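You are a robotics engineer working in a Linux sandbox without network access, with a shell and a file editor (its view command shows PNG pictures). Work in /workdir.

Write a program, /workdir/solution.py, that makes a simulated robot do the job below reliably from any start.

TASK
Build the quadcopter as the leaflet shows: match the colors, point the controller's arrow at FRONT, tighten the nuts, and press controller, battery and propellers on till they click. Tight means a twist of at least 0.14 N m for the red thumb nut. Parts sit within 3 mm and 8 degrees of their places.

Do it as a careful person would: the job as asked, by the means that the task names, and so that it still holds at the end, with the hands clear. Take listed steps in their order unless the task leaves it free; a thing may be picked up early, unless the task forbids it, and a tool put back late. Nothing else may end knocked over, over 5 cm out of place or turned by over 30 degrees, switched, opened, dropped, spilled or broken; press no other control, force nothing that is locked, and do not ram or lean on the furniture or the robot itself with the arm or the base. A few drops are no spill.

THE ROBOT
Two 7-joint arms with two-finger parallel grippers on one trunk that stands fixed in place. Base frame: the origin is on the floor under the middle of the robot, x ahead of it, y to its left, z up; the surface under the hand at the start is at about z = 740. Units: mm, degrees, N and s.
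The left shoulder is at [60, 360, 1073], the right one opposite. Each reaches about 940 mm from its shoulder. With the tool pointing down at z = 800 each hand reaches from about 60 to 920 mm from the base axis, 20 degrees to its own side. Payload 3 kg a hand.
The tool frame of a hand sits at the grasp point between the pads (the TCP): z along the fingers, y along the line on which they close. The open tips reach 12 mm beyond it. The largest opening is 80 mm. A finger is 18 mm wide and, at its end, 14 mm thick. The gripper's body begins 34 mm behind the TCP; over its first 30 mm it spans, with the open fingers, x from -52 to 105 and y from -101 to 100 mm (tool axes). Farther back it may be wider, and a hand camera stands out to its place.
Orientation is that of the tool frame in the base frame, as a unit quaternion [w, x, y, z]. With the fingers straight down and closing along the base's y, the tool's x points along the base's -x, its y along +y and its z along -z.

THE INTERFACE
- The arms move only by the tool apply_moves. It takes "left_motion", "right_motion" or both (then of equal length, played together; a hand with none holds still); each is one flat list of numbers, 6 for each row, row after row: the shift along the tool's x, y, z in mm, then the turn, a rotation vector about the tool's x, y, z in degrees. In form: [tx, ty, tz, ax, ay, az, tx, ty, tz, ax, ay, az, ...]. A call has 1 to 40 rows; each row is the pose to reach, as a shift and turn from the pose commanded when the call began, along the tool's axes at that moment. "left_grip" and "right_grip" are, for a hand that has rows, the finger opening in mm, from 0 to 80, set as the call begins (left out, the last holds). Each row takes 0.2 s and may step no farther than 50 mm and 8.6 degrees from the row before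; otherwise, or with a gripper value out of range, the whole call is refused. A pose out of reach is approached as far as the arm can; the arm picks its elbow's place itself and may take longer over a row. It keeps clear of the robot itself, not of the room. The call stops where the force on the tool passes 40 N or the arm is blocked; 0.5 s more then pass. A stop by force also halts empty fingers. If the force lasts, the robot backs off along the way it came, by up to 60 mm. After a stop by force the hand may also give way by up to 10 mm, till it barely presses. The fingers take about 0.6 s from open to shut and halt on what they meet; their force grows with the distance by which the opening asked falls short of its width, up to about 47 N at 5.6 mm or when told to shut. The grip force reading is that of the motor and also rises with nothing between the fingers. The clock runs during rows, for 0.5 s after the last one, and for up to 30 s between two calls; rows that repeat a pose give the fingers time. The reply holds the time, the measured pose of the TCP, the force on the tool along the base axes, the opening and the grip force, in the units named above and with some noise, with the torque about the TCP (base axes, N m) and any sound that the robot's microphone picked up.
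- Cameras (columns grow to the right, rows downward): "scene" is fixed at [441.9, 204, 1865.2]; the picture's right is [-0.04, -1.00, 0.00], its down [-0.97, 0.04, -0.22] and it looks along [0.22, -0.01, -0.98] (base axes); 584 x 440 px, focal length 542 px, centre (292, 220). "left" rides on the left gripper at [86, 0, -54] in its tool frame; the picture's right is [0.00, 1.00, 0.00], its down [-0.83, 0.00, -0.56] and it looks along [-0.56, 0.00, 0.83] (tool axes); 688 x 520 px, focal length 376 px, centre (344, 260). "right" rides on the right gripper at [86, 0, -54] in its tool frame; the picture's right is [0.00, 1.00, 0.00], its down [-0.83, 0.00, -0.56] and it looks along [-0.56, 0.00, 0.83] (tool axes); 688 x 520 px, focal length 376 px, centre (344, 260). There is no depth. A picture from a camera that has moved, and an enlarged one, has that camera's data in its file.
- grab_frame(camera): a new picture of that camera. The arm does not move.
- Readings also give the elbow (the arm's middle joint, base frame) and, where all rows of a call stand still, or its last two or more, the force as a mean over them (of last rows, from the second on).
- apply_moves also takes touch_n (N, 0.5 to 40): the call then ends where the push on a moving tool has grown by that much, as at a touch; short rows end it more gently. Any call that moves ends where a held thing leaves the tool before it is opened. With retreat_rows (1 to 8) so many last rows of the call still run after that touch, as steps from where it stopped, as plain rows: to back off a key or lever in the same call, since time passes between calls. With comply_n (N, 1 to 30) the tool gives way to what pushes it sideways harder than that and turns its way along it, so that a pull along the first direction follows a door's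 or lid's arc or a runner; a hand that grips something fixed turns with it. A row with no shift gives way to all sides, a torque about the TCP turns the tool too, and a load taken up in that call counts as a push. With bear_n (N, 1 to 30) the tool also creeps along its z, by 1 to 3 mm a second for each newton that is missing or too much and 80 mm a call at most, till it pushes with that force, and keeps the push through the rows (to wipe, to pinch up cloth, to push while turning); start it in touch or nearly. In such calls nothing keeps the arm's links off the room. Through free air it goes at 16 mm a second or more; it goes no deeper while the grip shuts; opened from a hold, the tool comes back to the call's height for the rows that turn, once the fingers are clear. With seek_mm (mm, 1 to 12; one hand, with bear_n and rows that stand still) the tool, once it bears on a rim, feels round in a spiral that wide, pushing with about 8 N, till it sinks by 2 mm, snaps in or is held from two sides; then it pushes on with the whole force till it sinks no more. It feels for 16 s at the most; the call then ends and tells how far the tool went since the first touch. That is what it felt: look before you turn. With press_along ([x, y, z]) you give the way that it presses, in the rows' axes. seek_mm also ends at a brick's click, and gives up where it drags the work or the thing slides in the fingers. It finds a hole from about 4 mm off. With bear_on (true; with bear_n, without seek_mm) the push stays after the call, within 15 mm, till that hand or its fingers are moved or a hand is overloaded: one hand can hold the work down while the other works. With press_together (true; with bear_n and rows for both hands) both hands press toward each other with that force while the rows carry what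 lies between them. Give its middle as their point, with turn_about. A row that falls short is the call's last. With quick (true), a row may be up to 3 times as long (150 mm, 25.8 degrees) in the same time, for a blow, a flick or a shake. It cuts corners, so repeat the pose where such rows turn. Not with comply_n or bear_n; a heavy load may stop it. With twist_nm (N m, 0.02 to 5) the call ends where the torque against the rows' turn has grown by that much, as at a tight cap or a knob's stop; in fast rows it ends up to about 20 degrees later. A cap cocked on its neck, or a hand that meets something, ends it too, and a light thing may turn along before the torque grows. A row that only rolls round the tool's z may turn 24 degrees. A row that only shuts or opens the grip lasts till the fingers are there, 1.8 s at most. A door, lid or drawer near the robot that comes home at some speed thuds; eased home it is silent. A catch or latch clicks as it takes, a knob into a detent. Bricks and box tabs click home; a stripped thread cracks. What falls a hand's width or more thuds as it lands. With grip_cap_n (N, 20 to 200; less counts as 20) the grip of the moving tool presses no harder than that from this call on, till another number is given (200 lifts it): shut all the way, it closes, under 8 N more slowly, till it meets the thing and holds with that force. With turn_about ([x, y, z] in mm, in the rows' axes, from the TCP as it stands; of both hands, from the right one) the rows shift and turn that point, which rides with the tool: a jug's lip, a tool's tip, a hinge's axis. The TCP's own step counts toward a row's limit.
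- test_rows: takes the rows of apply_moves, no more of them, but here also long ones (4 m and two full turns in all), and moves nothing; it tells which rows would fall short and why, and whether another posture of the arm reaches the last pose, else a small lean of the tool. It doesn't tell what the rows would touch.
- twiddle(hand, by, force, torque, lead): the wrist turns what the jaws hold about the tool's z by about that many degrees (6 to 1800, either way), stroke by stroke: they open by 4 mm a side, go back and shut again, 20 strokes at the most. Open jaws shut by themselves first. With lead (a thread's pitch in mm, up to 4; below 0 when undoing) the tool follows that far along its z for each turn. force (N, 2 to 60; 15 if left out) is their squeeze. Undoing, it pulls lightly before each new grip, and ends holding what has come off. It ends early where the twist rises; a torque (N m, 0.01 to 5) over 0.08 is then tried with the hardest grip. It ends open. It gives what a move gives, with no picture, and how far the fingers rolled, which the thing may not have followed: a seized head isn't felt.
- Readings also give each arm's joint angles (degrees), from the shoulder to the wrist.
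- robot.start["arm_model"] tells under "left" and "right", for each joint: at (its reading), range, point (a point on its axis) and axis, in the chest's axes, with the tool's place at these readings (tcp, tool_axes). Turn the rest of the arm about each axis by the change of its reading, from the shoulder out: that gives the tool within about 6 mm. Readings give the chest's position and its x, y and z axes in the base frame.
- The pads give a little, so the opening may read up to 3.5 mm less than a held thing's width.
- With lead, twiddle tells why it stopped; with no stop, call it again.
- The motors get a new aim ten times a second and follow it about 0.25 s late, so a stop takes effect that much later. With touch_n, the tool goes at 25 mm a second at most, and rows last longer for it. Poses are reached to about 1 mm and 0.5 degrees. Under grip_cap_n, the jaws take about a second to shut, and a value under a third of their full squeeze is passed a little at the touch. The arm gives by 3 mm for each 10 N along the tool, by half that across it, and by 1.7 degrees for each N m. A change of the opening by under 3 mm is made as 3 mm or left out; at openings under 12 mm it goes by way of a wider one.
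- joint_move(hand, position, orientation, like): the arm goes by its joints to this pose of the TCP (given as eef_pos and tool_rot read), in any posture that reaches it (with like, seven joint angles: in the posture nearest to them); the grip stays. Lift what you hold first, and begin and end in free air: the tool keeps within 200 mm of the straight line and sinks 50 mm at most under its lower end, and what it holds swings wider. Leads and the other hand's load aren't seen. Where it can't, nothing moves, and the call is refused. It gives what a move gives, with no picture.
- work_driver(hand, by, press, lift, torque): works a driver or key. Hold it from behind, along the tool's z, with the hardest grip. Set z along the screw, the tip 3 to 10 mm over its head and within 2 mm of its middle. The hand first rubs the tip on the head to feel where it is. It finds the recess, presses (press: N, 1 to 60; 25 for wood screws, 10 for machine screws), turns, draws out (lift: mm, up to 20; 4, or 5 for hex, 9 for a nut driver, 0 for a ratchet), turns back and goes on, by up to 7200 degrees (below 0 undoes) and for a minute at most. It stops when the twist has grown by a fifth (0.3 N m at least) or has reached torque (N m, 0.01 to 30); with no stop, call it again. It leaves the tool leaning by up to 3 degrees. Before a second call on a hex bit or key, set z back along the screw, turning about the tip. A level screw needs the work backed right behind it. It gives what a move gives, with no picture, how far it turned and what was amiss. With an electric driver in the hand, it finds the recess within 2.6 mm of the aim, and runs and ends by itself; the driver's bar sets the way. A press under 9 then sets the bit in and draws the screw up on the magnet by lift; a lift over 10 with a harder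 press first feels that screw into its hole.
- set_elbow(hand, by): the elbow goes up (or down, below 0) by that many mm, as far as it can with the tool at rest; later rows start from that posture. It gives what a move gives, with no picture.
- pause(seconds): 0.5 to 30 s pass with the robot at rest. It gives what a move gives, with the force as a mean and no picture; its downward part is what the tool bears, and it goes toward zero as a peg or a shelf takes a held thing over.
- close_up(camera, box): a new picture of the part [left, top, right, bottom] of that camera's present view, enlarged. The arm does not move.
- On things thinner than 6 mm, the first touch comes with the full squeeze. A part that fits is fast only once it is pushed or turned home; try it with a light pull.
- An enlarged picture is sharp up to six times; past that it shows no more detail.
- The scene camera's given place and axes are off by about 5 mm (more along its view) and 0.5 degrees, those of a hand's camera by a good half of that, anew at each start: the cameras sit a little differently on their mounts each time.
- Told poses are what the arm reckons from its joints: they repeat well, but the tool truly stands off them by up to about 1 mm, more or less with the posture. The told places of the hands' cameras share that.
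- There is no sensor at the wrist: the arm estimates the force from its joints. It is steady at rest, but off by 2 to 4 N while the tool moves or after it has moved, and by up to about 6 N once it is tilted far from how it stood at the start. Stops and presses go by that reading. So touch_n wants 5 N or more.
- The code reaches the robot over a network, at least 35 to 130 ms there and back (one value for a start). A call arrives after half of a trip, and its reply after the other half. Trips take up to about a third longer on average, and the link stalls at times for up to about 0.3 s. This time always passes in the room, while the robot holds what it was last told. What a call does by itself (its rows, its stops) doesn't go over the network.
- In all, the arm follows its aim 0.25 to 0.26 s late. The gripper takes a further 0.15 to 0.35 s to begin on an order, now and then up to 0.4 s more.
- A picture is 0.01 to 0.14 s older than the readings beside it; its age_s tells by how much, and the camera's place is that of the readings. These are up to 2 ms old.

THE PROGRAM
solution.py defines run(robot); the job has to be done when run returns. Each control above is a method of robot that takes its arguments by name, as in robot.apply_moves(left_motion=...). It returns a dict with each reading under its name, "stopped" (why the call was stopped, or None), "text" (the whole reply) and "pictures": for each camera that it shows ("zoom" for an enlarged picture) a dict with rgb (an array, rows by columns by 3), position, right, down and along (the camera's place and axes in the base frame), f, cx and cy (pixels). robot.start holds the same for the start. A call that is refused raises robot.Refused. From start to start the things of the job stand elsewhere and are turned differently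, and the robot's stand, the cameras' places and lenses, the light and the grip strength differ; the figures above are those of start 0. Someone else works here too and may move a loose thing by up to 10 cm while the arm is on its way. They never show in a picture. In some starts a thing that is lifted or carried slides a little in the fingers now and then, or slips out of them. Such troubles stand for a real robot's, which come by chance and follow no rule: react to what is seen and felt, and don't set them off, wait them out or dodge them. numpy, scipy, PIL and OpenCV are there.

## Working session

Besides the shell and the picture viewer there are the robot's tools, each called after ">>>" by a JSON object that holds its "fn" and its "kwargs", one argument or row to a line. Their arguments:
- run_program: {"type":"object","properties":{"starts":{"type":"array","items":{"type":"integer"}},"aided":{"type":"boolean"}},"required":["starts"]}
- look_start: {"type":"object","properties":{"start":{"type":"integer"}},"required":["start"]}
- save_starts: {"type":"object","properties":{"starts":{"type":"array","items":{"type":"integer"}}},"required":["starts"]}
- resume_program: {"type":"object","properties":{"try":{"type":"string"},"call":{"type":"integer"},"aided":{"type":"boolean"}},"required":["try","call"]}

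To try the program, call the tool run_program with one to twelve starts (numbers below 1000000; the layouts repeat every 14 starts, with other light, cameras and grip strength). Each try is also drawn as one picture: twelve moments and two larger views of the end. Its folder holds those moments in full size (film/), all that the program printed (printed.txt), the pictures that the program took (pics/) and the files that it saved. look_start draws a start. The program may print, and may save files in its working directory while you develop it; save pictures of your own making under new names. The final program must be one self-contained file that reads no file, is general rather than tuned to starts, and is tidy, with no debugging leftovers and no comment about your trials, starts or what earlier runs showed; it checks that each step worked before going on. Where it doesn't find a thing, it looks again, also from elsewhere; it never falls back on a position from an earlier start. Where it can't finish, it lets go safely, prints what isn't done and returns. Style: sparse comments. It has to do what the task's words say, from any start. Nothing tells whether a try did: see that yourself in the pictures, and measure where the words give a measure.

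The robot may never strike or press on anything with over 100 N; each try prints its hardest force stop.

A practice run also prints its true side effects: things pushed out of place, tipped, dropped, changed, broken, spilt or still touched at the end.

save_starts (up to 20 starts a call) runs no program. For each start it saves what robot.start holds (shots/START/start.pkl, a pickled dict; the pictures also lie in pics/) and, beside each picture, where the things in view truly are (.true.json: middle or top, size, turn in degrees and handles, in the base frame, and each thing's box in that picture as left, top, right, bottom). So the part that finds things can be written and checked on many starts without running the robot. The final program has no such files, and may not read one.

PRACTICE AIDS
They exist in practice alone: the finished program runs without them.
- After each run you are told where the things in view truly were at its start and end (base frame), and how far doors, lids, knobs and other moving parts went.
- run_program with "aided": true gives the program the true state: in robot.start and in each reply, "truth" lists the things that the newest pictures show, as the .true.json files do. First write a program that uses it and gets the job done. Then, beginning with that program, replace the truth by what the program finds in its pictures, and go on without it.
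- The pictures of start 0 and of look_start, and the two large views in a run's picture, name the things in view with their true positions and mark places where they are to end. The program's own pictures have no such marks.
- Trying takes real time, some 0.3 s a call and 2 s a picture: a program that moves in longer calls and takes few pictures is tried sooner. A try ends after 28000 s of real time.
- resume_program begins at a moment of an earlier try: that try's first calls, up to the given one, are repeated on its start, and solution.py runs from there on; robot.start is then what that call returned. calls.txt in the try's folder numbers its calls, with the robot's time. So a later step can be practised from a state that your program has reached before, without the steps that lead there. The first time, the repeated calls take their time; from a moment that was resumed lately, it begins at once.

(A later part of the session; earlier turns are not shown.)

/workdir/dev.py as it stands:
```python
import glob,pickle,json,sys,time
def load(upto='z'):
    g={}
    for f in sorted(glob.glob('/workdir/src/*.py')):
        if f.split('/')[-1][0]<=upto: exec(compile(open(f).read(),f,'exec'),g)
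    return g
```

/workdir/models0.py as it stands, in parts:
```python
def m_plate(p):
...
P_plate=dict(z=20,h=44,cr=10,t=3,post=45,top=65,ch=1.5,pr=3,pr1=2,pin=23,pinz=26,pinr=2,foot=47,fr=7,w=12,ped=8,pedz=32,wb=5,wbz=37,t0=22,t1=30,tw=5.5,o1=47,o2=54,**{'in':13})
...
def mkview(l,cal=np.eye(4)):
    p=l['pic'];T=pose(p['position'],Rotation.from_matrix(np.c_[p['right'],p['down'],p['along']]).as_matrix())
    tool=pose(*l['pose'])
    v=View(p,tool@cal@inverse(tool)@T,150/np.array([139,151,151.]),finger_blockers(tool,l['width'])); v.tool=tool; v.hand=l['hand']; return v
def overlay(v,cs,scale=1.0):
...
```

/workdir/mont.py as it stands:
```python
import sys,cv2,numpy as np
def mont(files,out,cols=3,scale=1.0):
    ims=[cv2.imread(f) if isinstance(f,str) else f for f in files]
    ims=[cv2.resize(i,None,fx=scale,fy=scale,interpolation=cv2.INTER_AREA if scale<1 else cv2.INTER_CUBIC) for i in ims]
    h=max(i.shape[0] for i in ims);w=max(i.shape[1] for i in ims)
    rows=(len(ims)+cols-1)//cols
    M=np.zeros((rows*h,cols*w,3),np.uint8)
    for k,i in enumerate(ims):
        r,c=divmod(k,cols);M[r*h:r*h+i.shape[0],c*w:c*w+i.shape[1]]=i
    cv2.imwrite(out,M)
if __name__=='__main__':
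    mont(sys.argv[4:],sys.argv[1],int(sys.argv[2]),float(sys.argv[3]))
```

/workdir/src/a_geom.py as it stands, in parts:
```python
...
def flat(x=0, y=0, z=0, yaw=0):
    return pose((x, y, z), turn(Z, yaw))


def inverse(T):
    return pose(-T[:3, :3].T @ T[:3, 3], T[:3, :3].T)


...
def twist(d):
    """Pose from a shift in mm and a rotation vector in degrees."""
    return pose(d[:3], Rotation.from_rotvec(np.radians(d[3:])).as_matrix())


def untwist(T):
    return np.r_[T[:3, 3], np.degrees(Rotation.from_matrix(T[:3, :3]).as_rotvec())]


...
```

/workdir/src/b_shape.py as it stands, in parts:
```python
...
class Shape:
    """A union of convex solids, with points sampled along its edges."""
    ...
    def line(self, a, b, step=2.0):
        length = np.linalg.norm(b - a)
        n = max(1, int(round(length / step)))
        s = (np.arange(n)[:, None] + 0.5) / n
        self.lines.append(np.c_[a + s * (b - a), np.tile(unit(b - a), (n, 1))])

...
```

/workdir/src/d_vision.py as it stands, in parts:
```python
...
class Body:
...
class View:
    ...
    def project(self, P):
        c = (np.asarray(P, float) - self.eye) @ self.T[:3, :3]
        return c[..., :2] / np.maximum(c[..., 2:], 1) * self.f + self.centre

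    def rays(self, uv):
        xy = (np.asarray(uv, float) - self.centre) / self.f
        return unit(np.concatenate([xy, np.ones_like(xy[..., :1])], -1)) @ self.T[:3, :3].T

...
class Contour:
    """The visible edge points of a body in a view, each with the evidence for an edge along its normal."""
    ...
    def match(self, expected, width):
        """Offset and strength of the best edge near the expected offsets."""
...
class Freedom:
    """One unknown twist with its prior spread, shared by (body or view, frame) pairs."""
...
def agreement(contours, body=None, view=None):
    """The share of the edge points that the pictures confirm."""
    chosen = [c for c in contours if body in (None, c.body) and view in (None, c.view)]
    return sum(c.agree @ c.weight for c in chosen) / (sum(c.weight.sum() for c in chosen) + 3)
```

>>> {"fn": "run_program", "kwargs": {
  "starts": [1,5,12],
  "aided": true
}}

```text
start 1: the program ran to its end; ended at 68 s after 79 calls; force stops 0; side effects: none; picture: runs/006_start1/film.png
truly, at the start (base frame, mm): quadcopter belly plate middle [661.0, 19.0, 773.0], turned -63.0 degrees; orange motor arm middle [750.0, 407.0, 775.0], turned 27.0 degrees; deck spacer middle [612.0, 300.0, 758.0], turned 121.0 degrees; blue motor arm middle [768.0, 314.0, 777.0], turned 0.0 degrees; deck spacer middle [687.0, 236.0, 758.0], turned -46.0 degrees; orange motor arm middle [731.0, 153.0, 764.0], turned 28.0 degrees; deck spacer middle [607.0, 355.0, 758.0], turned -64.0 degrees; blue motor arm middle [768.0, 256.0, 777.0], turned 0.0 degrees; deck spacer middle [669.0, 268.0, 758.0], turned -81.0 degrees; battery deck middle [627.0, -247.0, 754.0], turned -163.0 degrees; orange propeller middle [785.0, -316.0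, 757.0], turned -1.0 degrees; red thumb nut middle [680.0, -403.0, 758.0], turned -91.0 degrees; blue propeller middle [787.0, -258.0, 757.0], turned -1.0 degrees; red thumb nut middle [679.0, -453.0, 758.0], turned -91.0 degrees; orange propeller middle [784.0, -374.0, 757.0], turned -1.0 degrees; red thumb nut middle [626.0, -402.0, 758.0], turned -91.0 degrees
truly, at the end (base frame, mm): quadcopter belly plate middle [661.0, 19.0, 773.0], turned -63.0 degrees; orange motor arm middle [750.0, 407.0, 775.0], turned 27.0 degrees; deck spacer middle [612.0, 300.0, 758.0], turned 121.0 degrees; blue motor arm middle [768.0, 314.0, 777.0], turned 0.0 degrees; deck spacer middle [687.0, 236.0, 758.0], turned -46.0 degrees; orange motor arm middle [731.0, 153.0, 764.0], turned 28.0 degrees; deck spacer middle [607.0, 355.0, 758.0], turned -64.0 degrees; blue motor arm middle [768.0, 256.0, 777.0], turned 0.0 degrees; deck spacer middle [669.0, 268.0, 758.0], turned -81.0 degrees; battery deck middle [627.0, -247.0, 754.0], turned -163.0 degrees; orange propeller middle [785.0, -316.0, 757.0], turned -1.0 degrees; red thumb nut middle [680.0, -403.0, 758.0], turned -91.0 degrees; blue propeller middle [787.0, -258.0, 757.0], turned -1.0 degrees; red thumb nut middle [679.0, -453.0, 758.0], turned -91.0 degrees; orange propeller middle [784.0, -374.0, 757.0], turned -1.0 degrees; red thumb nut middle [626.0, -402.0, 758.0], turned -91.0 degrees
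ne 20.3 [6.3, 27.3, 19.8, 113.7, -3.1, 31.9, -38.9]
go left [668.7   2.5 905.4] err [-1.  -0.6  0.5] [-0.04 -0.19  0.19] None 22.4 [28.9, 55.2, 9.3, 56.0, -19.1, 90.7, -25.8]
go left [670.6  45.5 903.7] err [-0.7  0.1  0.2] [ 0.   -0.2  -0.14] None 24.9 [10.8, 36.7, 20.7, 93.2, -20.2, 54.0, -70.2]
go left [644.5  11.3 905.4] err [-0.7 -0.1 -0.1] [ 0.1   0.14 -0.05] None 27.3 [17.2, 31.4, 18.5, 104.2, -47.1, 42.2, -88.2]
go left [643.4  23.7 905.4] err [-0.5 -0.  -0. ] [0.11 0.01 0.1 ] None 29.6 [2.7, 30.1, 27.0, 113.0, -49.2, 22.4, -127.9]
go left [688.2  11.7 903.7] err [-0.8 -0.4 -0.1] [ 0.06 -0.05 -0.06] None 31.2 [1.5, 44.4, 35.2, 87.5, -31.2, 53.9, -148.9]
go left [ 500.  350. 1050.] err [-0.4  0.8  0.1] [-0.08  0.08  0.16] None 34.7 [-23.8, -18.7, 23.9, 140.3, 9.0, 57.5, -95.8]
go right [631. -71. 960.] err [0.  0.2 0.4] [-0.24  0.08  0.08] None 37.7 [20.5, 22.6, 7.1, 104.7, -3.6, 53.1, -61.0]
go right [631. -71. 960.] err [-0.2  0.2  0.2] [-0.16  0.   -0.16] None 39.2 [20.5, 22.5, 7.1, 104.9, -3.5, 52.9, -60.8]
go right [631. -71. 960.] err [-0.2  0.2  0.2] [-0.16  0.   -0.16] None 41.3 [20.5, 22.5, 7.0, 104.9, -3.5, 52.9, -60.8]
go right [631. -71. 960.] err [-0.2  0.2  0.2] [-0.16  0.   -0.16] None 43.4 [20.5, 22.5, 7.0, 104.9, -3.5, 52.9, -60.8]
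go right [631. -71. 960.] err [-0.2  0.2  0.2] [-0.16  0.   -0.16] None 45.1 [20.5, 22.5, 7.1, 104.9, -3.5, 52.9, -60.8]
go right [596.5  49.1 886.2] err [-0.4  0.4  0.2] [ 0.1  -0.03  0.17] None 49.1 [57.1, 33.4, -19.2, 104.3, -6.9, 37.4, 71.6]
go right [626.    6.3 901.4] err [-0.3  0.   0.2] [0.23 0.04 0.04] None 51.4 [34.4, 32.7, -1.8, 97.7, 1.5, 49.6, 12.0]
go right [635.2 -36.3 891.9] err [0.3 0.4 0.1] [0.24 0.13 0.17] None 53.6 [18.3, 28.9, 10.8, 109.4, 3.1, 33.5, -40.2]
go right [668.7  35.5 905.4] err [-0.1 -0.1 -0.5] [ 0.18  0.04 -0.15] None 55.9 [35.9, 66.8, 1.2, 34.7, -12.2, 99.5, -28.0]
go right [670.6  -7.5 903.7] err [-0.4  0.7  0.1] [0.04 0.06 0.04] None 58.4 [21.0, 39.0, 12.4, 87.4, -14.2, 55.9, -71.2]
go right [644.5  26.7 905.4] err [-0.1  1.  -0.2] [0.01 0.11 0.07] None 60.9 [27.7, 33.9, 10.3, 98.7, -40.7, 43.0, -90.2]
go right [643.4  14.3 905.4] err [0.  0.5 0.1] [ 0.13  0.04 -0.17] None 63.1 [12.9, 31.4, 20.0, 108.8, -43.0, 23.0, -129.4]
go right [688.2  26.3 903.7] err [0.2 0.2 0.1] [-0.09  0.17 -0.05] None 64.8 [10.2, 46.1, 28.8, 81.3, -26.2, 55.5, -149.6]
go right [ 500. -350. 1050.] err [-0.5  0.3  0.1] [ 0.32 -0.16 -0.4 ] None 68.3 [-14.8, -17.9, 15.4, 140.6, 5.9, 56.8, -93.0]

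start 5: the program ran to its end; ended at 68 s after 79 calls; force stops 0; side effects: none; picture: runs/006_start5/film.png
truly, at the start (base frame, mm): quadcopter belly plate middle [694.0, -29.0, 773.0], turned -175.0 degrees; orange motor arm middle [772.0, 366.0, 777.0], turned -1.0 degrees; deck spacer middle [777.0, 443.0, 750.0], turned -151.0 degrees; blue motor arm middle [771.0, 308.0, 777.0], turned -1.0 degrees; deck spacer middle [611.0, 340.0, 758.0], turned 122.0 degrees; orange motor arm middle [739.0, 155.0, 768.0], turned 0.0 degrees; deck spacer middle [651.0, 364.0, 758.0], turned -108.0 degrees; blue motor arm middle [770.0, 250.0, 777.0], turned -1.0 degrees; deck spacer middle [759.0, 407.0, 758.0], turned 125.0 degrees; battery deck middle [646.0, -265.0, 754.0], turned -87.0 degrees; orange propeller middle [778.0, -309.0, 757.0], turned 3.0 degrees; red thumb nut middle [679.0, -403.0, 758.0], turned -87.0 degrees; blue propeller middle [775.0, -251.0, 757.0], turned 3.0 degrees; red thumb nut middle [680.0, -443.0, 758.0], turned -162.0 degrees; orange propeller middle [781.0, -367.0, 757.0], turned 3.0 degrees; red thumb nut middle [625.0, -406.0, 758.0], turned -87.0 degrees
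truly, at the end (base frame, mm): quadcopter belly plate middle [694.0, -29.0, 773.0], turned -175.0 degrees; orange motor arm middle [772.0, 366.0, 777.0], turned -1.0 degrees; deck spacer middle [777.0, 443.0, 750.0], turned -151.0 degrees; blue motor arm middle [771.0, 308.0, 777.0], turned -1.0 degrees; deck spacer middle [611.0, 340.0, 758.0], turned 122.0 degrees; orange motor arm middle [739.0, 155.0, 768.0], turned 0.0 degrees; deck spacer middle [651.0, 364.0, 758.0], turned -108.0 degrees; blue motor arm middle [770.0, 250.0, 777.0], turned -1.0 degrees; deck spacer middle [759.0, 407.0, 758.0], turned 125.0 degrees; battery deck middle [646.0, -265.0, 754.0], turned -87.0 degrees; orange propeller middle [778.0, -309.0, 757.0], turned 3.0 degrees; red thumb nut middle [679.0, -403.0, 758.0], turned -87.0 degrees; blue propeller middle [775.0, -251.0, 757.0], turned 3.0 degrees; red thumb nut middle [680.0, -443.0, 758.0], turned -162.0 degrees; orange propeller middle [781.0, -367.0, 757.0], turned 3.0 degrees; red thumb nut middle [625.0, -406.0, 758.0], turned -87.0 degrees
9, 101.0, -3.8, 36.9, -36.1]
go left [701.7 -45.5 905.4] err [-5.5 12.4 -2.5] [-5.5  -2.65  0.11] None 22.0 [32.1, 69.0, 7.0, 31.2, -15.3, 95.7, -28.8]
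go left [703.6  -2.5 903.7] err [-0.1 -0.5  0.8] [ 0.03 -0.04 -0.05] None 24.3 [17.9, 46.3, 17.3, 75.6, -18.8, 61.5, -70.5]
go left [677.5 -36.7 905.4] err [-0.7  0.2  0.2] [-0.19  0.19  0.13] None 26.7 [23.5, 39.6, 15.4, 89.8, -43.0, 47.2, -91.7]
go left [676.4 -24.3 905.4] err [-0.3 -0.1  0.9] [-0.24  0.05  0.14] None 29.0 [9.1, 37.3, 25.1, 100.6, -45.7, 27.6, -130.4]
go left [721.2 -36.3 903.7] err [-0.1 -0.1  0.4] [-0.16  0.09  0.16] None 30.7 [10.7, 53.9, 31.8, 68.7, -30.1, 61.2, -150.3]
go left [ 500.  350. 1050.] err [-0.2  0.3  0.1] [0.   0.   0.16] None 34.1 [-19.8, -18.3, 20.2, 140.4, 7.4, 57.0, -94.5]
go right [ 664. -119.  960.] err [0.  0.4 0.3] [0.   0.   0.16] None 37.1 [14.5, 24.3, 8.2, 102.2, -4.2, 53.9, -65.7]
go right [ 664. -119.  960.] err [-0.2 -0.2 -0.1] [ 0.    0.   -0.16] None 38.6 [14.4, 24.2, 8.2, 102.4, -4.1, 53.6, -65.5]
go right [ 664. -119.  960.] err [-0.2 -0.1 -0.1] [ 0.    0.   -0.16] None 40.7 [14.4, 24.2, 8.2, 102.4, -4.1, 53.6, -65.5]
go right [ 664. -119.  960.] err [-0.2 -0.1 -0.1] [ 0.    0.   -0.16] None 42.9 [14.4, 24.2, 8.2, 102.4, -4.1, 53.6, -65.5]
go right [ 664. -119.  960.] err [-0.2 -0.1 -0.1] [ 0.    0.   -0.16] None 44.4 [14.4, 24.2, 8.2, 102.4, -4.1, 53.6, -65.5]
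go right [629.5   1.1 886.2] err [-0.4 -0.3  0.2] [-0.04 -0.23  0.05] None 48.3 [50.5, 32.6, -17.5, 105.5, -8.4, 35.5, 67.8]
go right [659.  -41.7 901.4] err [-0.3  0.   0.5] [ 0.13 -0.09  0.15] None 50.6 [27.9, 33.3, 0.1, 96.6, 0.0, 50.0, 7.8]
go right [668.2 -84.3 891.9] err [-0.3 -0.1  0.3] [-0.    0.11  0.06] None 52.9 [13.1, 30.1, 11.0, 107.2, 3.5, 35.2, -45.5]
go right [701.7 -12.5 905.4] err [-0.1  0.2 -0. ] [-0.18 -0.06 -0.19] None 55.1 [32.2, 68.0, 0.4, 32.7, -13.2, 99.7, -32.4]
go right [703.6 -55.5 903.7] err [-0.7  0.4 -0.3] [ 0.16 -0.18 -0.11] None 57.6 [16.5, 39.9, 12.3, 86.0, -14.3, 55.8, -75.8]
go right [677.5 -21.3 905.4] err [-0.8 -0.5 -0.1] [0.01 0.11 0.07] None 60.1 [22.5, 33.6, 10.1, 99.7, -40.9, 40.2, -94.6]
go right [676.4 -33.7 905.4] err [-0.2  0.   0.6] [ 0.09  0.15 -0.05] None 62.3 [6.3, 32.2, 21.7, 108.4, -41.3, 22.0, -136.4]
go right [721.2 -21.7 903.7] err [-0.2  0.5 -0.3] [0.04 0.08 0.06] None 64.0 [5.7, 47.1, 29.3, 79.8, -26.5, 55.9, -154.4]
go right [ 500. -350. 1050.] err [-0.7 -0.6  0. ] [ 0.    0.16 -0.16] None 67.5 [-17.0, -17.9, 17.5, 140.4, 6.3, 57.0, -93.5]

start 12: the program ran to its end; ended at 74 s after 79 calls; force stops 0; side effects: none; picture: runs/006_start12/film.png
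truly, at the start (base frame, mm): quadcopter belly plate middle [708.0, -30.0, 773.0], turned 119.0 degrees; orange motor arm middle [767.0, 483.0, 758.0], turned -99.0 degrees; deck spacer middle [830.0, 454.0, 758.0], turned 78.0 degrees; blue motor arm middle [767.0, 364.0, 777.0], turned 0.0 degrees; deck spacer middle [698.0, 464.0, 758.0], turned 117.0 degrees; orange motor arm middle [692.0, 214.0, 758.0], turned -64.0 degrees; deck spacer middle [712.0, 424.0, 758.0], turned -167.0 degrees; blue motor arm middle [767.0, 306.0, 777.0], turned 0.0 degrees; deck spacer middle [610.0, 473.0, 750.0], turned -19.0 degrees; battery deck middle [629.0, -203.0, 754.0], turned 25.0 degrees; orange propeller middle [796.0, -257.0, 757.0], turned 2.0 degrees; red thumb nut middle [695.0, -350.0, 758.0], turned -88.0 degrees; blue propeller middle [794.0, -199.0, 757.0], turned 2.0 degrees; red thumb nut middle [692.0, -409.0, 758.0], turned 4.0 degrees; orange propeller middle [798.0, -315.0, 757.0], turned 2.0 degrees; red thumb nut middle [642.0, -352.0, 758.0], turned -88.0 degrees
truly, at the end (base frame, mm): quadcopter belly plate middle [708.0, -30.0, 773.0], turned 119.0 degrees; orange motor arm middle [767.0, 483.0, 758.0], turned -99.0 degrees; deck spacer middle [830.0, 454.0, 758.0], turned 78.0 degrees; blue motor arm middle [767.0, 364.0, 777.0], turned 0.0 degrees; deck spacer middle [698.0, 464.0, 758.0], turned 117.0 degrees; orange motor arm middle [692.0, 214.0, 758.0], turned -64.0 degrees; deck spacer middle [712.0, 424.0, 758.0], turned -167.0 degrees; blue motor arm middle [767.0, 306.0, 777.0], turned 0.0 degrees; deck spacer middle [610.0, 473.0, 750.0], turned -19.0 degrees; battery deck middle [629.0, -203.0, 754.0], turned 25.0 degrees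; orange propeller middle [796.0, -257.0, 757.0], turned 2.0 degrees; red thumb nut middle [695.0, -350.0, 758.0], turned -88.0 degrees; blue propeller middle [794.0, -199.0, 757.0], turned 2.0 degrees; red thumb nut middle [692.0, -409.0, 758.0], turned 4.0 degrees; orange propeller middle [798.0, -315.0, 757.0], turned 2.0 degrees; red thumb nut middle [642.0, -352.0, 758.0], turned -88.0 degrees
.1, 38.6, -36.6]
go left [715.7 -46.5 905.4] err [-8.  17.9 -3.5] [-8.09 -3.75  0.23] None 24.1 [30.4, 66.1, 7.3, 36.8, -14.2, 90.5, -29.1]
go left [717.6  -3.5 903.7] err [-0.   0.1  0.2] [ 0.03 -0.04 -0.05] None 26.5 [18.7, 49.1, 16.5, 70.6, -18.3, 63.4, -71.9]
go left [691.5 -37.7 905.4] err [-0.5 -0.2  0.4] [ 0.14  0.17 -0.29] None 29.2 [24.1, 41.6, 14.5, 86.4, -42.1, 47.9, -93.8]
go left [690.4 -25.3 905.4] err [0.  0.1 0.8] [ 0.29  0.1  -0.1 ] None 31.7 [9.6, 39.2, 24.7, 97.3, -44.5, 29.1, -132.8]
go left [735.2 -37.3 903.7] err [-0.5 -0.2  0.5] [ 0.3  -0.09 -0.41] None 33.6 [12.5, 56.8, 30.8, 62.6, -29.9, 63.8, -152.4]
go left [ 500.  350. 1050.] err [0.7 0.8 1.3] [ 0.24 -0.08 -0.16] None 37.5 [-18.8, -18.2, 19.3, 140.2, 6.8, 57.1, -94.2]
go right [ 678. -120.  960.] err [-0.5  0.4 -0.7] [-0.32  0.32  0.08] None 40.5 [15.0, 26.6, 7.2, 98.5, -4.1, 55.5, -66.3]
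go right [ 678. -120.  960.] err [ 0.1  0.6 -0.3] [-0.16  0.16 -0.16] None 42.2 [15.0, 26.5, 7.2, 98.6, -4.0, 55.4, -66.1]
go right [ 678. -120.  960.] err [ 0.1  0.6 -0.3] [-0.16  0.16 -0.16] None 44.6 [15.0, 26.5, 7.2, 98.6, -4.0, 55.4, -66.1]
go right [ 678. -120.  960.] err [ 0.1  0.6 -0.3] [-0.16  0.16 -0.16] None 47.0 [15.0, 26.5, 7.2, 98.6, -4.0, 55.4, -66.1]
go right [ 678. -120.  960.] err [ 0.1  0.7 -0.3] [-0.16  0.16 -0.16] None 49.2 [15.0, 26.5, 7.2, 98.6, -4.0, 55.4, -66.1]
go right [6.435e+02 1.000e-01 8.862e+02] err [ 0.4  0.4 -0.1] [ 0.01 -0.15 -0.2 ] None 53.3 [50.5, 34.7, -18.6, 102.4, -6.0, 36.5, 65.5]
go right [673.  -42.7 901.4] err [-0.2  0.5 -0.3] [-0.11 -0.02 -0.08] None 55.8 [28.5, 35.5, -1.3, 93.0, 0.8, 51.6, 7.1]
go right [682.2 -85.3 891.9] err [-0.2 -0.  -0.2] [-0.16  0.16 -0.1 ] None 58.3 [13.8, 31.9, 9.8, 103.9, 3.7, 36.7, -45.9]
go right [715.7 -13.5 905.4] err [-2.5 -3.8 -0.7] [ 1.94 -1.21 -0.21] None 60.4 [31.2, 67.1, -0.1, 34.5, -12.0, 96.5, -33.1]
go right [717.6 -56.5 903.7] err [ 0.1 -0.5 -0.2] [-0.09  0.29  0.29] None 63.1 [17.0, 42.5, 11.3, 81.2, -13.5, 58.2, -77.6]
go right [691.5 -22.3 905.4] err [ 0.3 -0.2 -0.6] [-0.14  0.17  0.29] None 65.8 [23.0, 35.5, 9.1, 96.5, -39.6, 40.8, -96.8]
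go right [690.4 -34.7 905.4] err [ 0.4 -0.6 -0. ] [-0.06  0.12  0.14] None 68.3 [6.5, 33.9, 21.2, 105.7, -40.1, 22.7, -138.5]
go right [735.2 -22.7 903.7] err [ 0.4 -0.2 -0.7] [-0.24  0.39  0.17] None 70.2 [6.9, 49.7, 28.3, 74.9, -26.1, 58.1, -156.0]
go right [ 500. -350. 1050.] err [ 1.5 -1.6 -0.1] [0.16 0.16 0.16] None 73.9 [-16.3, -17.5, 16.6, 140.1, 6.1, 57.0, -94.0]
```

```bash
cd /workdir; ls runs; python3 - <<'E'
import pickle,cv2,glob
from mont import mont
L=pickle.load(open(glob.glob('runs/006*/log.pkl')[0],'rb'))
g=[l['pic']['rgb'][...,::-1] for l in L if l['tag']=='finger']
print([l['width'] for l in L if l['tag']=='own'])
import numpy as np
mont([np.uint8(255*(g[i]/255.)**.7) for i in (0,1,2,5)],'v/a.png',2,1.2)
E
```

```text
002_start1
003_start8
004_start0
005_start0
006_start1
006_start12
006_start5
[80.0, 55.0, 30.1, 80.0, 55.0, 30.1]
```

View /workdir/v/a.png

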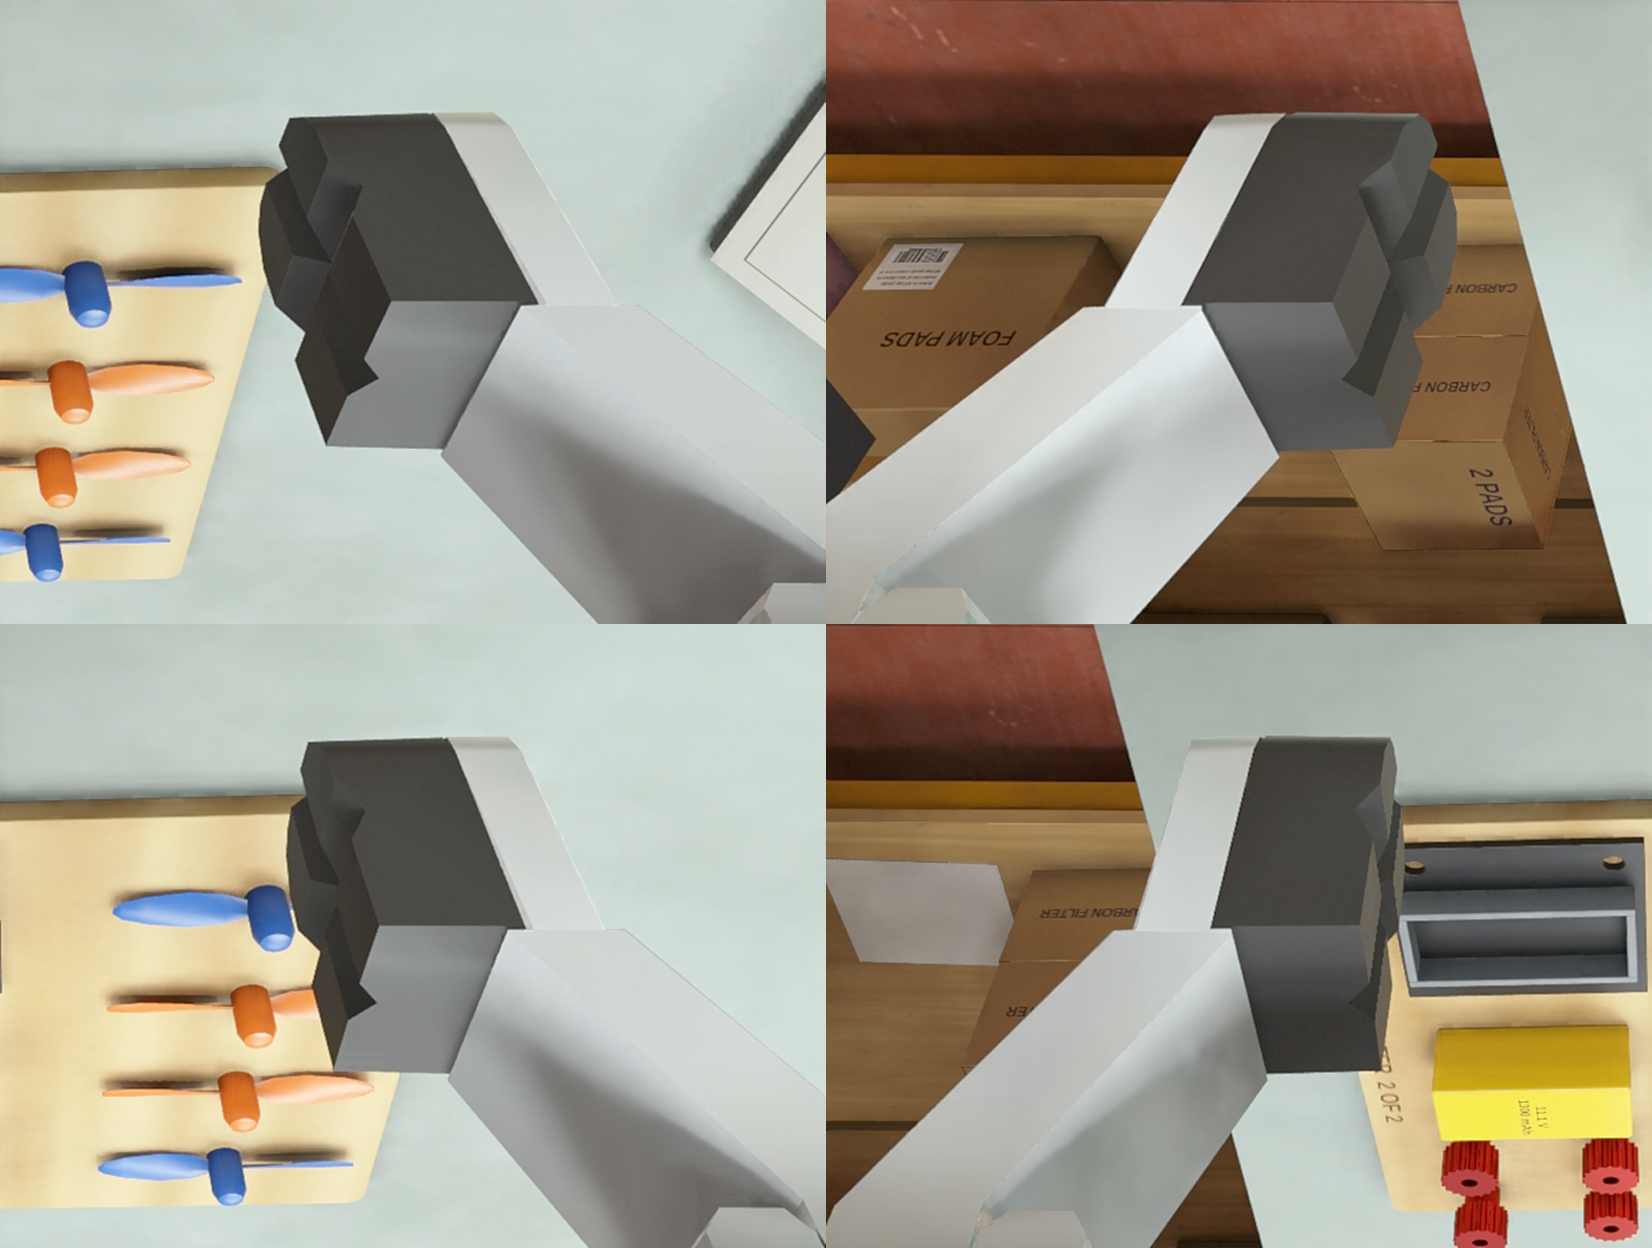

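```bash
cd /workdir; cat > t3.py <<'E'
import dev,pickle,time,json; globals().update(G:=dev.load()); exec(open('models0.py').read())
from mont import mont
np.set_printoptions(precision=2,suppress=True,linewidth=160)
P_plate.update(z=24,h=43.7,cr=11.5,t=4.2,post=45,pr=2.85,pin=24,pinz=29.8,pinr=1.9,foot=45,fr=6.9,ped=7.9,pedz=32.3,wb=4.85,wbz=38.4,t0=24,t1=32.3,tw=5.6,o1=50,o2=55.8,w=12.1);P_plate['in']=13.85
out={}
for s,T in((1,flat(661,19,740,27)),(5,flat(694,-29,740,-85)),(12,flat(708,-30,740,209))):
    L=pickle.load(open(f'runs/006_start{s}/log.pkl','rb'))
    for h in('left','right'):
        V=[mkview(l) for l in L if l['tag']=='plate' and l['pic']['f']>500 and l['hand']==h]
        told=np.mean([untwist(inverse(v.tool)@v.T) for v in V],0)
        b=Body('plate',T.copy(),m_plate(P_plate))
        f=Freedom([4,4,4,.3,.3,.3],[(v,v.tool) for v in V]); fit([b],V,[f],reach=12)
        f=Freedom([4,4,4,.5,.5,.5],[(v,v.tool) for v in V]); fb=Freedom([2,2,2,.05,.05,1],[(b,b.T)]); fv=[Freedom([.3,.3,.3,.04,.04,.04],[(v,v.tool)]) for v in V]
        cs=fit([b],V,[f,fb]+fv,reach=2);cs=fit([b],V,[f,fb]+fv,reach=2)
        M=np.mean([untwist(inverse(v.tool)@v.T) for v in V],0)
        print(s,h,'told',told,'true',M,'plate',untwist(inverse(T)@b.T),'%.2f'%agreement(cs),np.std([x.total for x in fv],0)[:3])
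        out[s,h]=twist(M)
pickle.dump(out,open('mounts.pkl','wb'))
ims=[]
for s in (0,1,5,12):
    d=pickle.load(open(f'shots/{s}/start.pkl','rb'))
    for h in('left','right'): ims.append(d['pictures'][h]['rgb'][320:520,:,::-1].copy()); cv2.line(ims[-1],(0,50),(688,50),(0,255,0)); cv2.line(ims[-1],(186,0),(186,200),(0,255,0))
mont(ims,'v/a.png',2,1)
E
python3 t3.py
```

```text
1 left told [ 86.5    0.27 -53.98 -26.79 -26.8   87.07] true [ 84.08  -2.54 -55.22 -26.82 -26.43  86.83] plate [ 0.68  0.56  0.88  0.01 -0.01  0.08] 0.66 [0.34 0.3  0.12]
1 right told [ 85.77  -0.03 -54.45 -26.77 -26.85  87.09] true [ 88.98   0.26 -59.1  -26.81 -26.82  87.44] plate [ 0.16  1.05  0.05 -0.03  0.03 -0.02] 0.89 [0.1  0.09 0.08]
5 left told [ 86.14   0.35 -54.07 -26.8  -26.8   87.06] true [ 87.14  -1.16 -53.97 -26.66 -26.85  87.01] plate [ 0.04  1.38 -1.77  0.07 -0.01 -0.35] 0.78 [0.28 0.23 0.2 ]
5 right told [ 86.14  -0.32 -54.25 -26.77 -26.8   87.06] true [ 86.04   2.1  -54.65 -27.07 -27.09  87.29] plate [-0.94  0.54  0.36  0.02 -0.04 -0.29] 0.83 [0.09 0.13 0.13]
12 left told [ 86.12  -0.47 -54.42 -26.81 -26.81  87.2 ] true [ 87.88  -1.   -58.26 -26.77 -26.88  87.01] plate [ 1.07 -0.32  0.37  0.03  0.02 -0.55] 0.88 [0.08 0.09 0.14]
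12 right told [ 86.5    0.27 -54.33 -26.73 -26.84  87.18] true [ 85.19  -1.17 -51.05 -26.77 -26.91  87.15] plate [ 1.    0.67  0.3   0.03  0.   -0.51] 0.92 [0.07 0.13 0.14]
```

View /workdir/v/a.png

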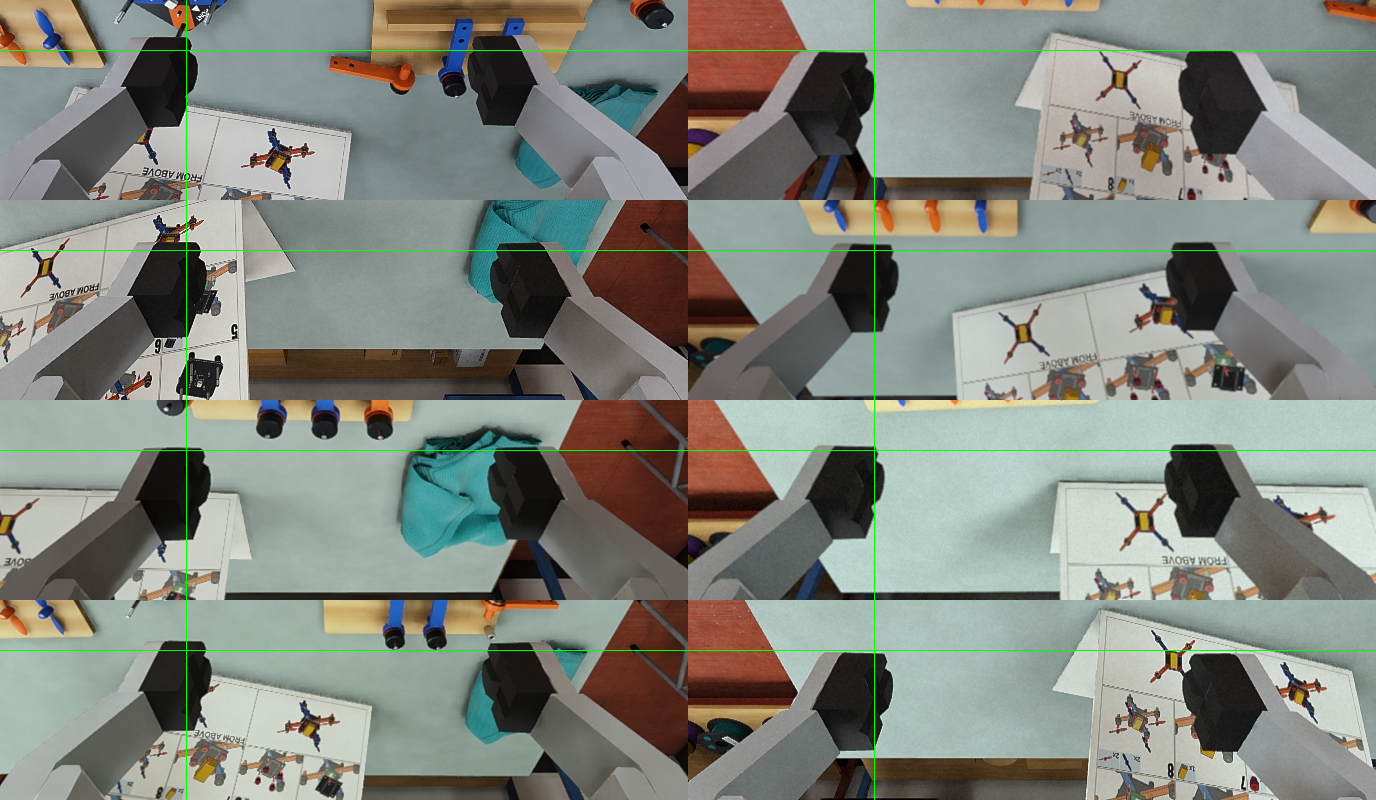

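```bash
cd /workdir; cat > t4.py <<'E'
exec(open('t3.py').read().split('out={}')[0])
M=pickle.load(open('mounts.pkl','rb'))
out=[]
for s,T in((1,flat(661,19,740,27)),(5,flat(694,-29,740,-85))):
    L=pickle.load(open(f'runs/006_start{s}/log.pkl','rb'))
    h='left'
    for l in L:
      if l['tag']=='plate' and l['hand']==h and l['pic']['f']>500:
        v=mkview(l); told=untwist(inverse(v.tool)@v.T); v.T=v.tool@M[s,h]
        b=Body('plate',T.copy(),m_plate(P_plate))
        f=Freedom([2,2,2,.5,.5,.5],[(v,v.tool)]); cs=fit([b],[v],[f],reach=5)
        print(s,told,f.total,'%.2f'%agreement(cs),l['pic'].get('age_s'),l['last']['chest position'])
        if s==1: out.append(overlay(v,cs))
mont(out[:6],'v/a.png',3,.8)
E
python3 t4.py
```

```text
1 [ 84.71   0.22 -53.65 -26.83 -26.73  87.08] [-0.23 -0.2   0.99 -0.05  0.03  0.05] 0.90 0.055 [-0.0, -0.0, 1073.0]
1 [ 85.13   0.84 -54.16 -26.88 -26.71  87.01] [-0.86  0.01  0.71 -0.08 -0.03 -0.  ] 0.91 0.032 [-0.0, -0.0, 1073.0]
1 [ 86.57   1.27 -54.37 -26.82 -26.78  87.08] [-0.74  0.63  0.95  0.02 -0.03  0.1 ] 0.90 0.033 [-0.0, 0.1, 1073.0]
1 [ 86.24   1.72 -54.   -26.71 -26.85  87.12] [-0.85  0.71  0.49  0.03 -0.06  0.13] 0.91 0.033 [-0.0, -0.0, 1073.0]
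1 [ 87.31   0.97 -54.04 -26.81 -26.76  87.06] [-0.79  1.07  0.59 -0.08 -0.    0.06] 0.89 0.057 [-0.0, -0.0, 1073.0]
1 [ 87.51  -0.16 -53.73 -26.72 -26.86  87.04] [-0.06  1.02  0.63 -0.01 -0.05  0.04] 0.92 0.025 [-0.0, -0.0, 1073.0]
1 [ 87.02  -1.22 -53.79 -26.8  -26.78  87.03] [ 0.07  1.18  0.77 -0.01  0.02  0.02] 0.91 0.025 [-0.0, -0.0, 1073.0]
1 [ 87.52  -1.52 -54.07 -26.76 -26.92  87.12] [ 0.42  0.91  0.69  0.16 -0.05  0.16] 0.92 0.034 [0.1, -0.0, 1073.0]
5 [ 85.39  -0.57 -54.   -26.71 -26.88  86.97] [ 0.03 -0.89 -0.98 -0.31  0.39 -0.37] 0.91 0.065 [-0.1, -0.0, 1073.1]
5 [ 85.02  -0.24 -53.92 -26.86 -26.93  87.01] [-0.27 -1.19 -1.62  0.07  0.25 -0.31] 0.91 0.09 [-0.1, -0.0, 1073.1]
5 [ 85.08   0.6  -54.23 -26.79 -26.8   87.03] [-1.14 -0.82 -1.72  0.03  0.17 -0.37] 0.72 0.081 [-0.1, -0.0, 1073.1]
5 [ 85.55   1.06 -54.33 -26.84 -26.87  87.14] [ 0.23 -0.25 -1.96  0.32  0.09 -0.16] 0.92 0.083 [-0.2, -0.0, 1073.1]
5 [ 86.55   1.   -54.04 -26.9  -26.79  87.01] [-0.21 -0.02 -1.78  0.15 -0.18 -0.36] 0.92 0.084 [-0.1, -0.0, 1073.1]
5 [ 87.37   1.04 -53.98 -26.83 -26.76  87.15] [ 0.85  0.4  -1.73  0.11 -0.15 -0.3 ] 0.91 0.066 [-0.1, -0.0, 1073.1]
5 [ 87.14   0.05 -53.69 -26.7  -26.74  87.09] [ 1.05 -0.44 -1.39  0.06 -0.06 -0.36] 0.86 0.09 [-0.1, -0.0, 1073.1]
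5 [ 87.05  -0.1  -54.33 -26.77 -26.64  87.07] [ 0.24 -0.33 -2.27 -0.26 -0.03 -0.4 ] 0.93 0.072 [-0.1, -0.0, 1073.1]
```

View /workdir/v/a.png

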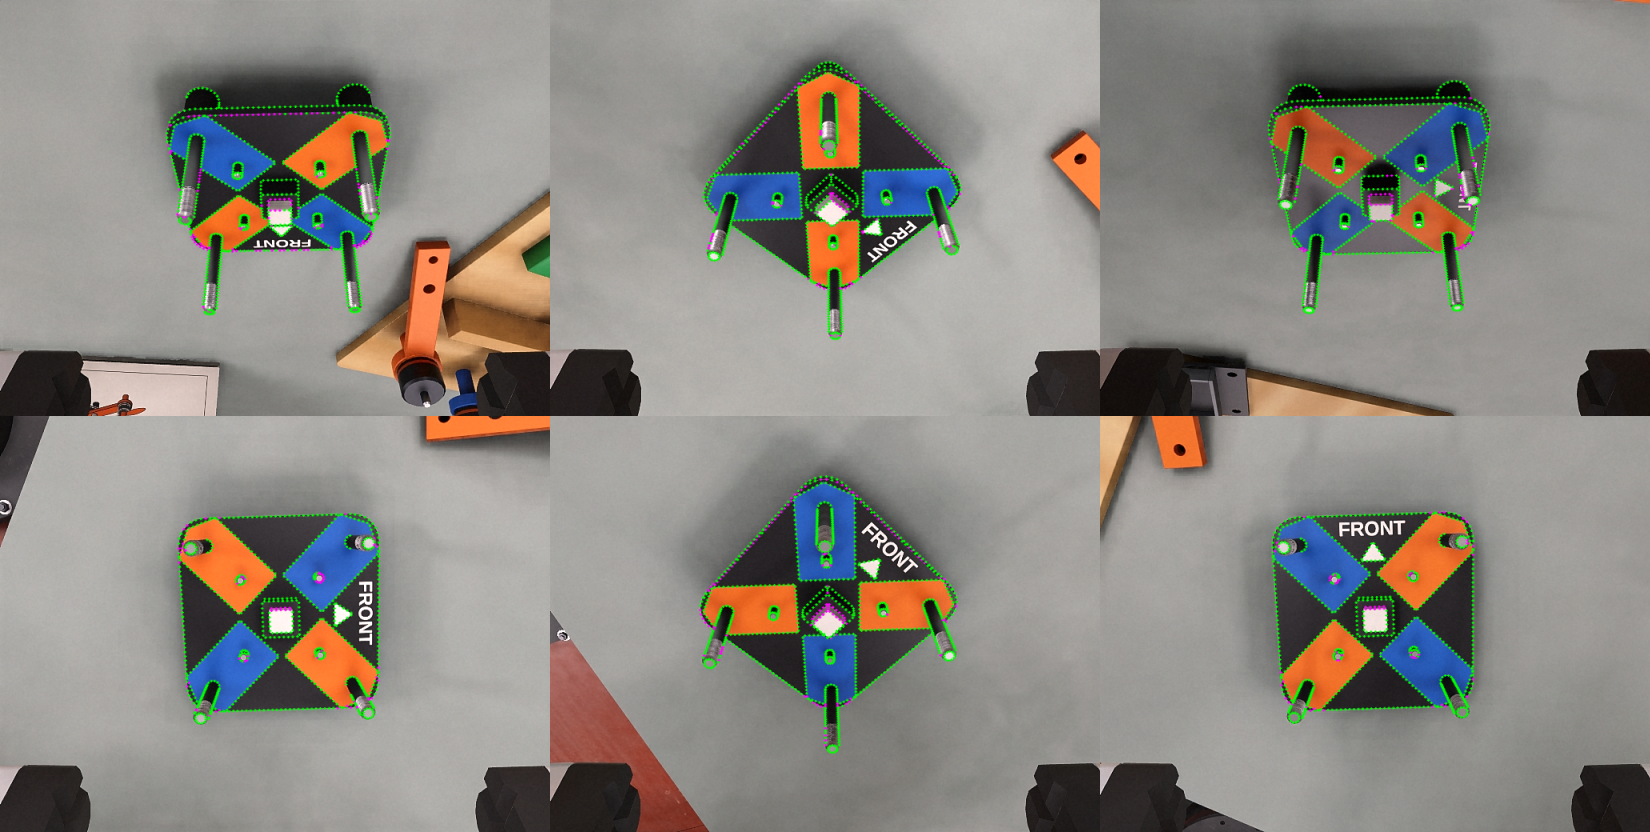

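```bash
cd /workdir; cat > t5.py <<'E'
exec(open('t3.py').read().split('out={}')[0])
M=pickle.load(open('mounts.pkl','rb'))
LL={s:pickle.load(open(f'runs/006_start{s}/log.pkl','rb')) for s in(1,5,12)}
for s,T in((1,flat(661,19,740,27)),(5,flat(694,-29,740,-85)),(12,flat(708,-30,740,209))):
    for h in('left','right'):
        V=[mkview(l) for l in LL[s] if l['tag']=='plate' and l['pic']['f']>500 and l['hand']==h]
        b=Body('plate',T.copy(),m_plate(P_plate)); rel=[]
        for v in V:
            v.T=v.tool@M[s,h]; cs=fit([b],[v],[Freedom([2,2,2,.4,.4,.4],[(v,v.tool)])],reach=6);cs=fit([b],[v],[Freedom([2,2,2,.4,.4,.4],[(v,v.tool)])],reach=3)
            if agreement(cs)>.85: rel.append((v.tool,inverse(T)@v.T))
        from scipy.optimize import least_squares
        def res(x):
            m=M[s,h]@twist(x[:6]);P=T@twist(x[6:])
            return np.r_[np.ravel([untwist(inverse(P)@t@m@inverse(c))/[.3,.3,.3,.12,.12,.12] for t,c in rel]),x[6:]/[1,1,.6,.1,.1,1]]
        r=least_squares(res,np.zeros(12)); M[s,h]=M[s,h]@twist(r.x[:6])
        print(s,h,len(rel),untwist(M[s,h]),r.x[6:],'rms',np.sqrt(np.mean(r.fun**2)).round(2))
pickle.dump(M,open('mounts2.pkl','wb'))
l=[l for l in LL[1] if l['tag']=='finger'][0]; v=mkview(l); v.T=M[1,'left']
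px=dict(L1=((390,301,8.75),(525,301,8.75)),L2=((330,446,-8.75),(438,448,-8.75)),L3=((440,126,8.75),(532,299,8.75)),L4=((516,130,8.75),(610,299,8.75)),L5=((305,118,8.),(490,113,8.)),L6=((516,312,8.5),(445,447,-8.5)),L7=((445,458,-9),(590,614,-10)),L8=((644,309,9),(815,434,10)),L9=((298,365,-8.75),(326,443,-8.75)))
P={}
for k,e in px.items():
    for i,(u,w,x) in enumerate(e):
        d=v.rays(np.array([u,w])/1.2); q=v.eye+d*(x-v.eye[0])/d[0]-[0,40,0]; print(k,q)
        for a,c in zip('xyz',q): P[f'{k}{i}{a}']=c
pickle.dump(P,open('fing0.pkl','wb'))
E
python3 t5.py
```

```text
1 left 8 [ 83.92  -1.86 -54.71 -26.82 -26.48  86.91] [-0.12  0.64  0.26 -0.02  0.01 -0.02] rms 0.5
1 right 8 [ 89.43   0.45 -59.2  -26.81 -26.83  87.44] [-0.71 -0.04  0.2  -0.03  0.04 -0.01] rms 0.54
5 left 7 [ 87.28  -0.78 -55.14 -26.6  -26.81  87.54] [-0.57  0.43 -0.67  0.21  0.11 -0.84] rms 1.0
5 right 4 [ 86.09   2.07 -54.59 -27.08 -27.02  87.06] [-0.75 -0.33  0.16  0.05 -0.05 -0.03] rms 0.44
12 left 7 [ 88.22  -1.12 -58.21 -26.82 -26.85  86.79] [-0.1  -0.25  0.53  0.03  0.02 -0.31] rms 0.46
12 right 8 [ 84.71  -1.99 -51.25 -26.78 -26.83  86.82] [-0.14 -0.35  0.47  0.04 -0.01 -0.16] rms 0.46
L1 [ 8.75 -2.97 -7.03]
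L1 [ 8.75  5.24 -7.03]
L2 [-8.75 -2.22 -6.66]
L2 [-8.75  5.1  -6.79]
L3 [8.75 5.6  6.02]
L3 [ 8.75  5.73 -6.9 ]
L4 [ 8.75 10.68  5.68]
L4 [ 8.75 10.49 -6.9 ]
L5 [ 8.   -3.07  7.3 ]
L5 [ 8.   10.07  7.74]
L6 [ 8.5   4.51 -7.59]
L6 [-8.5   5.47 -6.85]
L7 [-9.    5.41 -7.33]
L7 [-10.    10.93 -16.43]
L8 [ 9.   12.02 -7.71]
L8 [ 10.    16.63 -15.73]
L9 [-8.75 -2.47 -0.91]
L9 [-8.75 -2.42 -6.45]
```

```bash
cd /workdir; cat > t6.py <<'E'
exec(open('t3.py').read().split('out={}')[0])
from scipy.optimize import least_squares
M=pickle.load(open('mounts2.pkl','rb')); P=pickle.load(open('fing0.pkl','rb'))
LL={s:pickle.load(open(f'runs/006_start{s}/log.pkl','rb')) for s in(1,5,12)}
E0=np.array(list(P.values())).reshape(-1,2,3)
def shape(E,w):
    s=Shape()
    for sg in(1,-1):
        for a,b in E:
            a,b=[(q+[0,w/2,0])*[1,sg,1] for q in(a,b)]; s.line(a,b,np.linalg.norm(b-a)/8)
    return s
E=E0.copy(); keys=list(M); D={k:np.zeros(6) for k in keys}
VV={k:[(mkview(l),l['width']) for l in LL[k[0]] if l['tag']=='finger' and l['hand']==k[1]] for k in keys}
for it,span in enumerate([2,1.5,1,.7,.5,.4]):
    obs=[];cs=[]
    for k in keys:
        for v,w in VV[k]:
            v.blockers=[]; v.T=M[k]@twist(D[k]); b=Body('f',np.eye(4),shape(E,w)); c=Contour(b,v,[b],span)
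            o,s=c.match(np.zeros(c.count),span*c.scale/2); obs.append((k,v,w,c.index,c.uv+c.normal*o[:,None],c.normal,s)); c.agree=(abs(o)<1.5)*(s>.2); cs.append(c)
    def res(x):
        e=x[:E.size].reshape(E.shape); d=dict(zip(keys,x[E.size:].reshape(-1,6))); r=[]
        t=((np.arange(8)+.5)/8)[None,:,None]; pts=(e[:,:1]*(1-t)+e[:,1:]*t).reshape(-1,3)
        for k,v,w,i,q,n,s in obs:
            v.T=M[k]@twist(d[k]); p=np.r_[pts+[0,w/2,0],(pts+[0,w/2,0])*[1,-1,1]][i]
            r.append(((v.project(p)-q)*n).sum(1)*np.sqrt(s)/1.0)
        return np.concatenate(r+[((e-E0)/2).ravel()]+[d[k]/[.12,.12,.12,.05,.05,.05] for k in keys])
    r=least_squares(res,np.r_[E.ravel(),np.ravel([D[k] for k in keys])],loss='soft_l1',max_nfev=15)
    E=r.x[:E.size].reshape(E.shape); D=dict(zip(keys,r.x[E.size:].reshape(-1,6))); print(it,np.median(abs(r.fun)))
print(E.reshape(-1,6)); 
for k in keys: print(k,D[k])
for j in range(9): print(j+1,np.mean(np.concatenate([c.agree[(c.index%72)//8==j] for c in cs])).round(2),end='; ')
pickle.dump(E,open('fing1.pkl','wb'))
mont([overlay(cs[i].view,cs) for i in(0,5,9,14,22,27)],'v/a.png',3,.8)
E
python3 t6.py
```

```text
0 1.7575153039506248
1 1.3045804755964163
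2 0.8610541441682178
3 0.6284423906100912
4 0.5026403684566558
5 0.4323103814732476
[[ 12.84  -5.11  -9.91  18.46   1.68 -13.25]
 [ -8.53  -1.96  -6.86 -11.33   0.41  -5.48]
 [  8.36   5.94   5.97   8.86   5.59  -6.88]
 [  8.45   9.4    5.34   8.35   9.38  -7.32]
 [ 15.34  -0.82   0.88  11.66  11.73   5.21]
 [  8.05   8.41  -4.78  -8.61   6.15  -7.09]
 [ -8.09   5.07  -7.85 -11.22  11.21 -15.63]
 [  8.35  12.51  -7.63  10.26  16.27 -15.73]
 [ -7.12  -2.75  -1.82  -9.79  -1.99  -5.44]]
(1, 'left') [ 0.08  0.08  0.05  0.02 -0.    0.01]
(1, 'right') [-0.12 -0.04  0.15  0.05  0.   -0.01]
(5, 'left') [-0.19 -0.04 -0.06 -0.18  0.17  0.03]
(5, 'right') [ 0.08 -0.1  -0.13 -0.02 -0.02  0.02]
(12, 'left') [ 0.03  0.05  0.23  0.07 -0.01 -0.1 ]
(12, 'right') [ 0.06  0.05 -0.11 -0.04  0.06  0.13]
1 0.34; 2 0.34; 3 0.12; 4 0.89; 5 0.19; 6 0.58; 7 0.28; 8 0.11; 9 0.27; 
```

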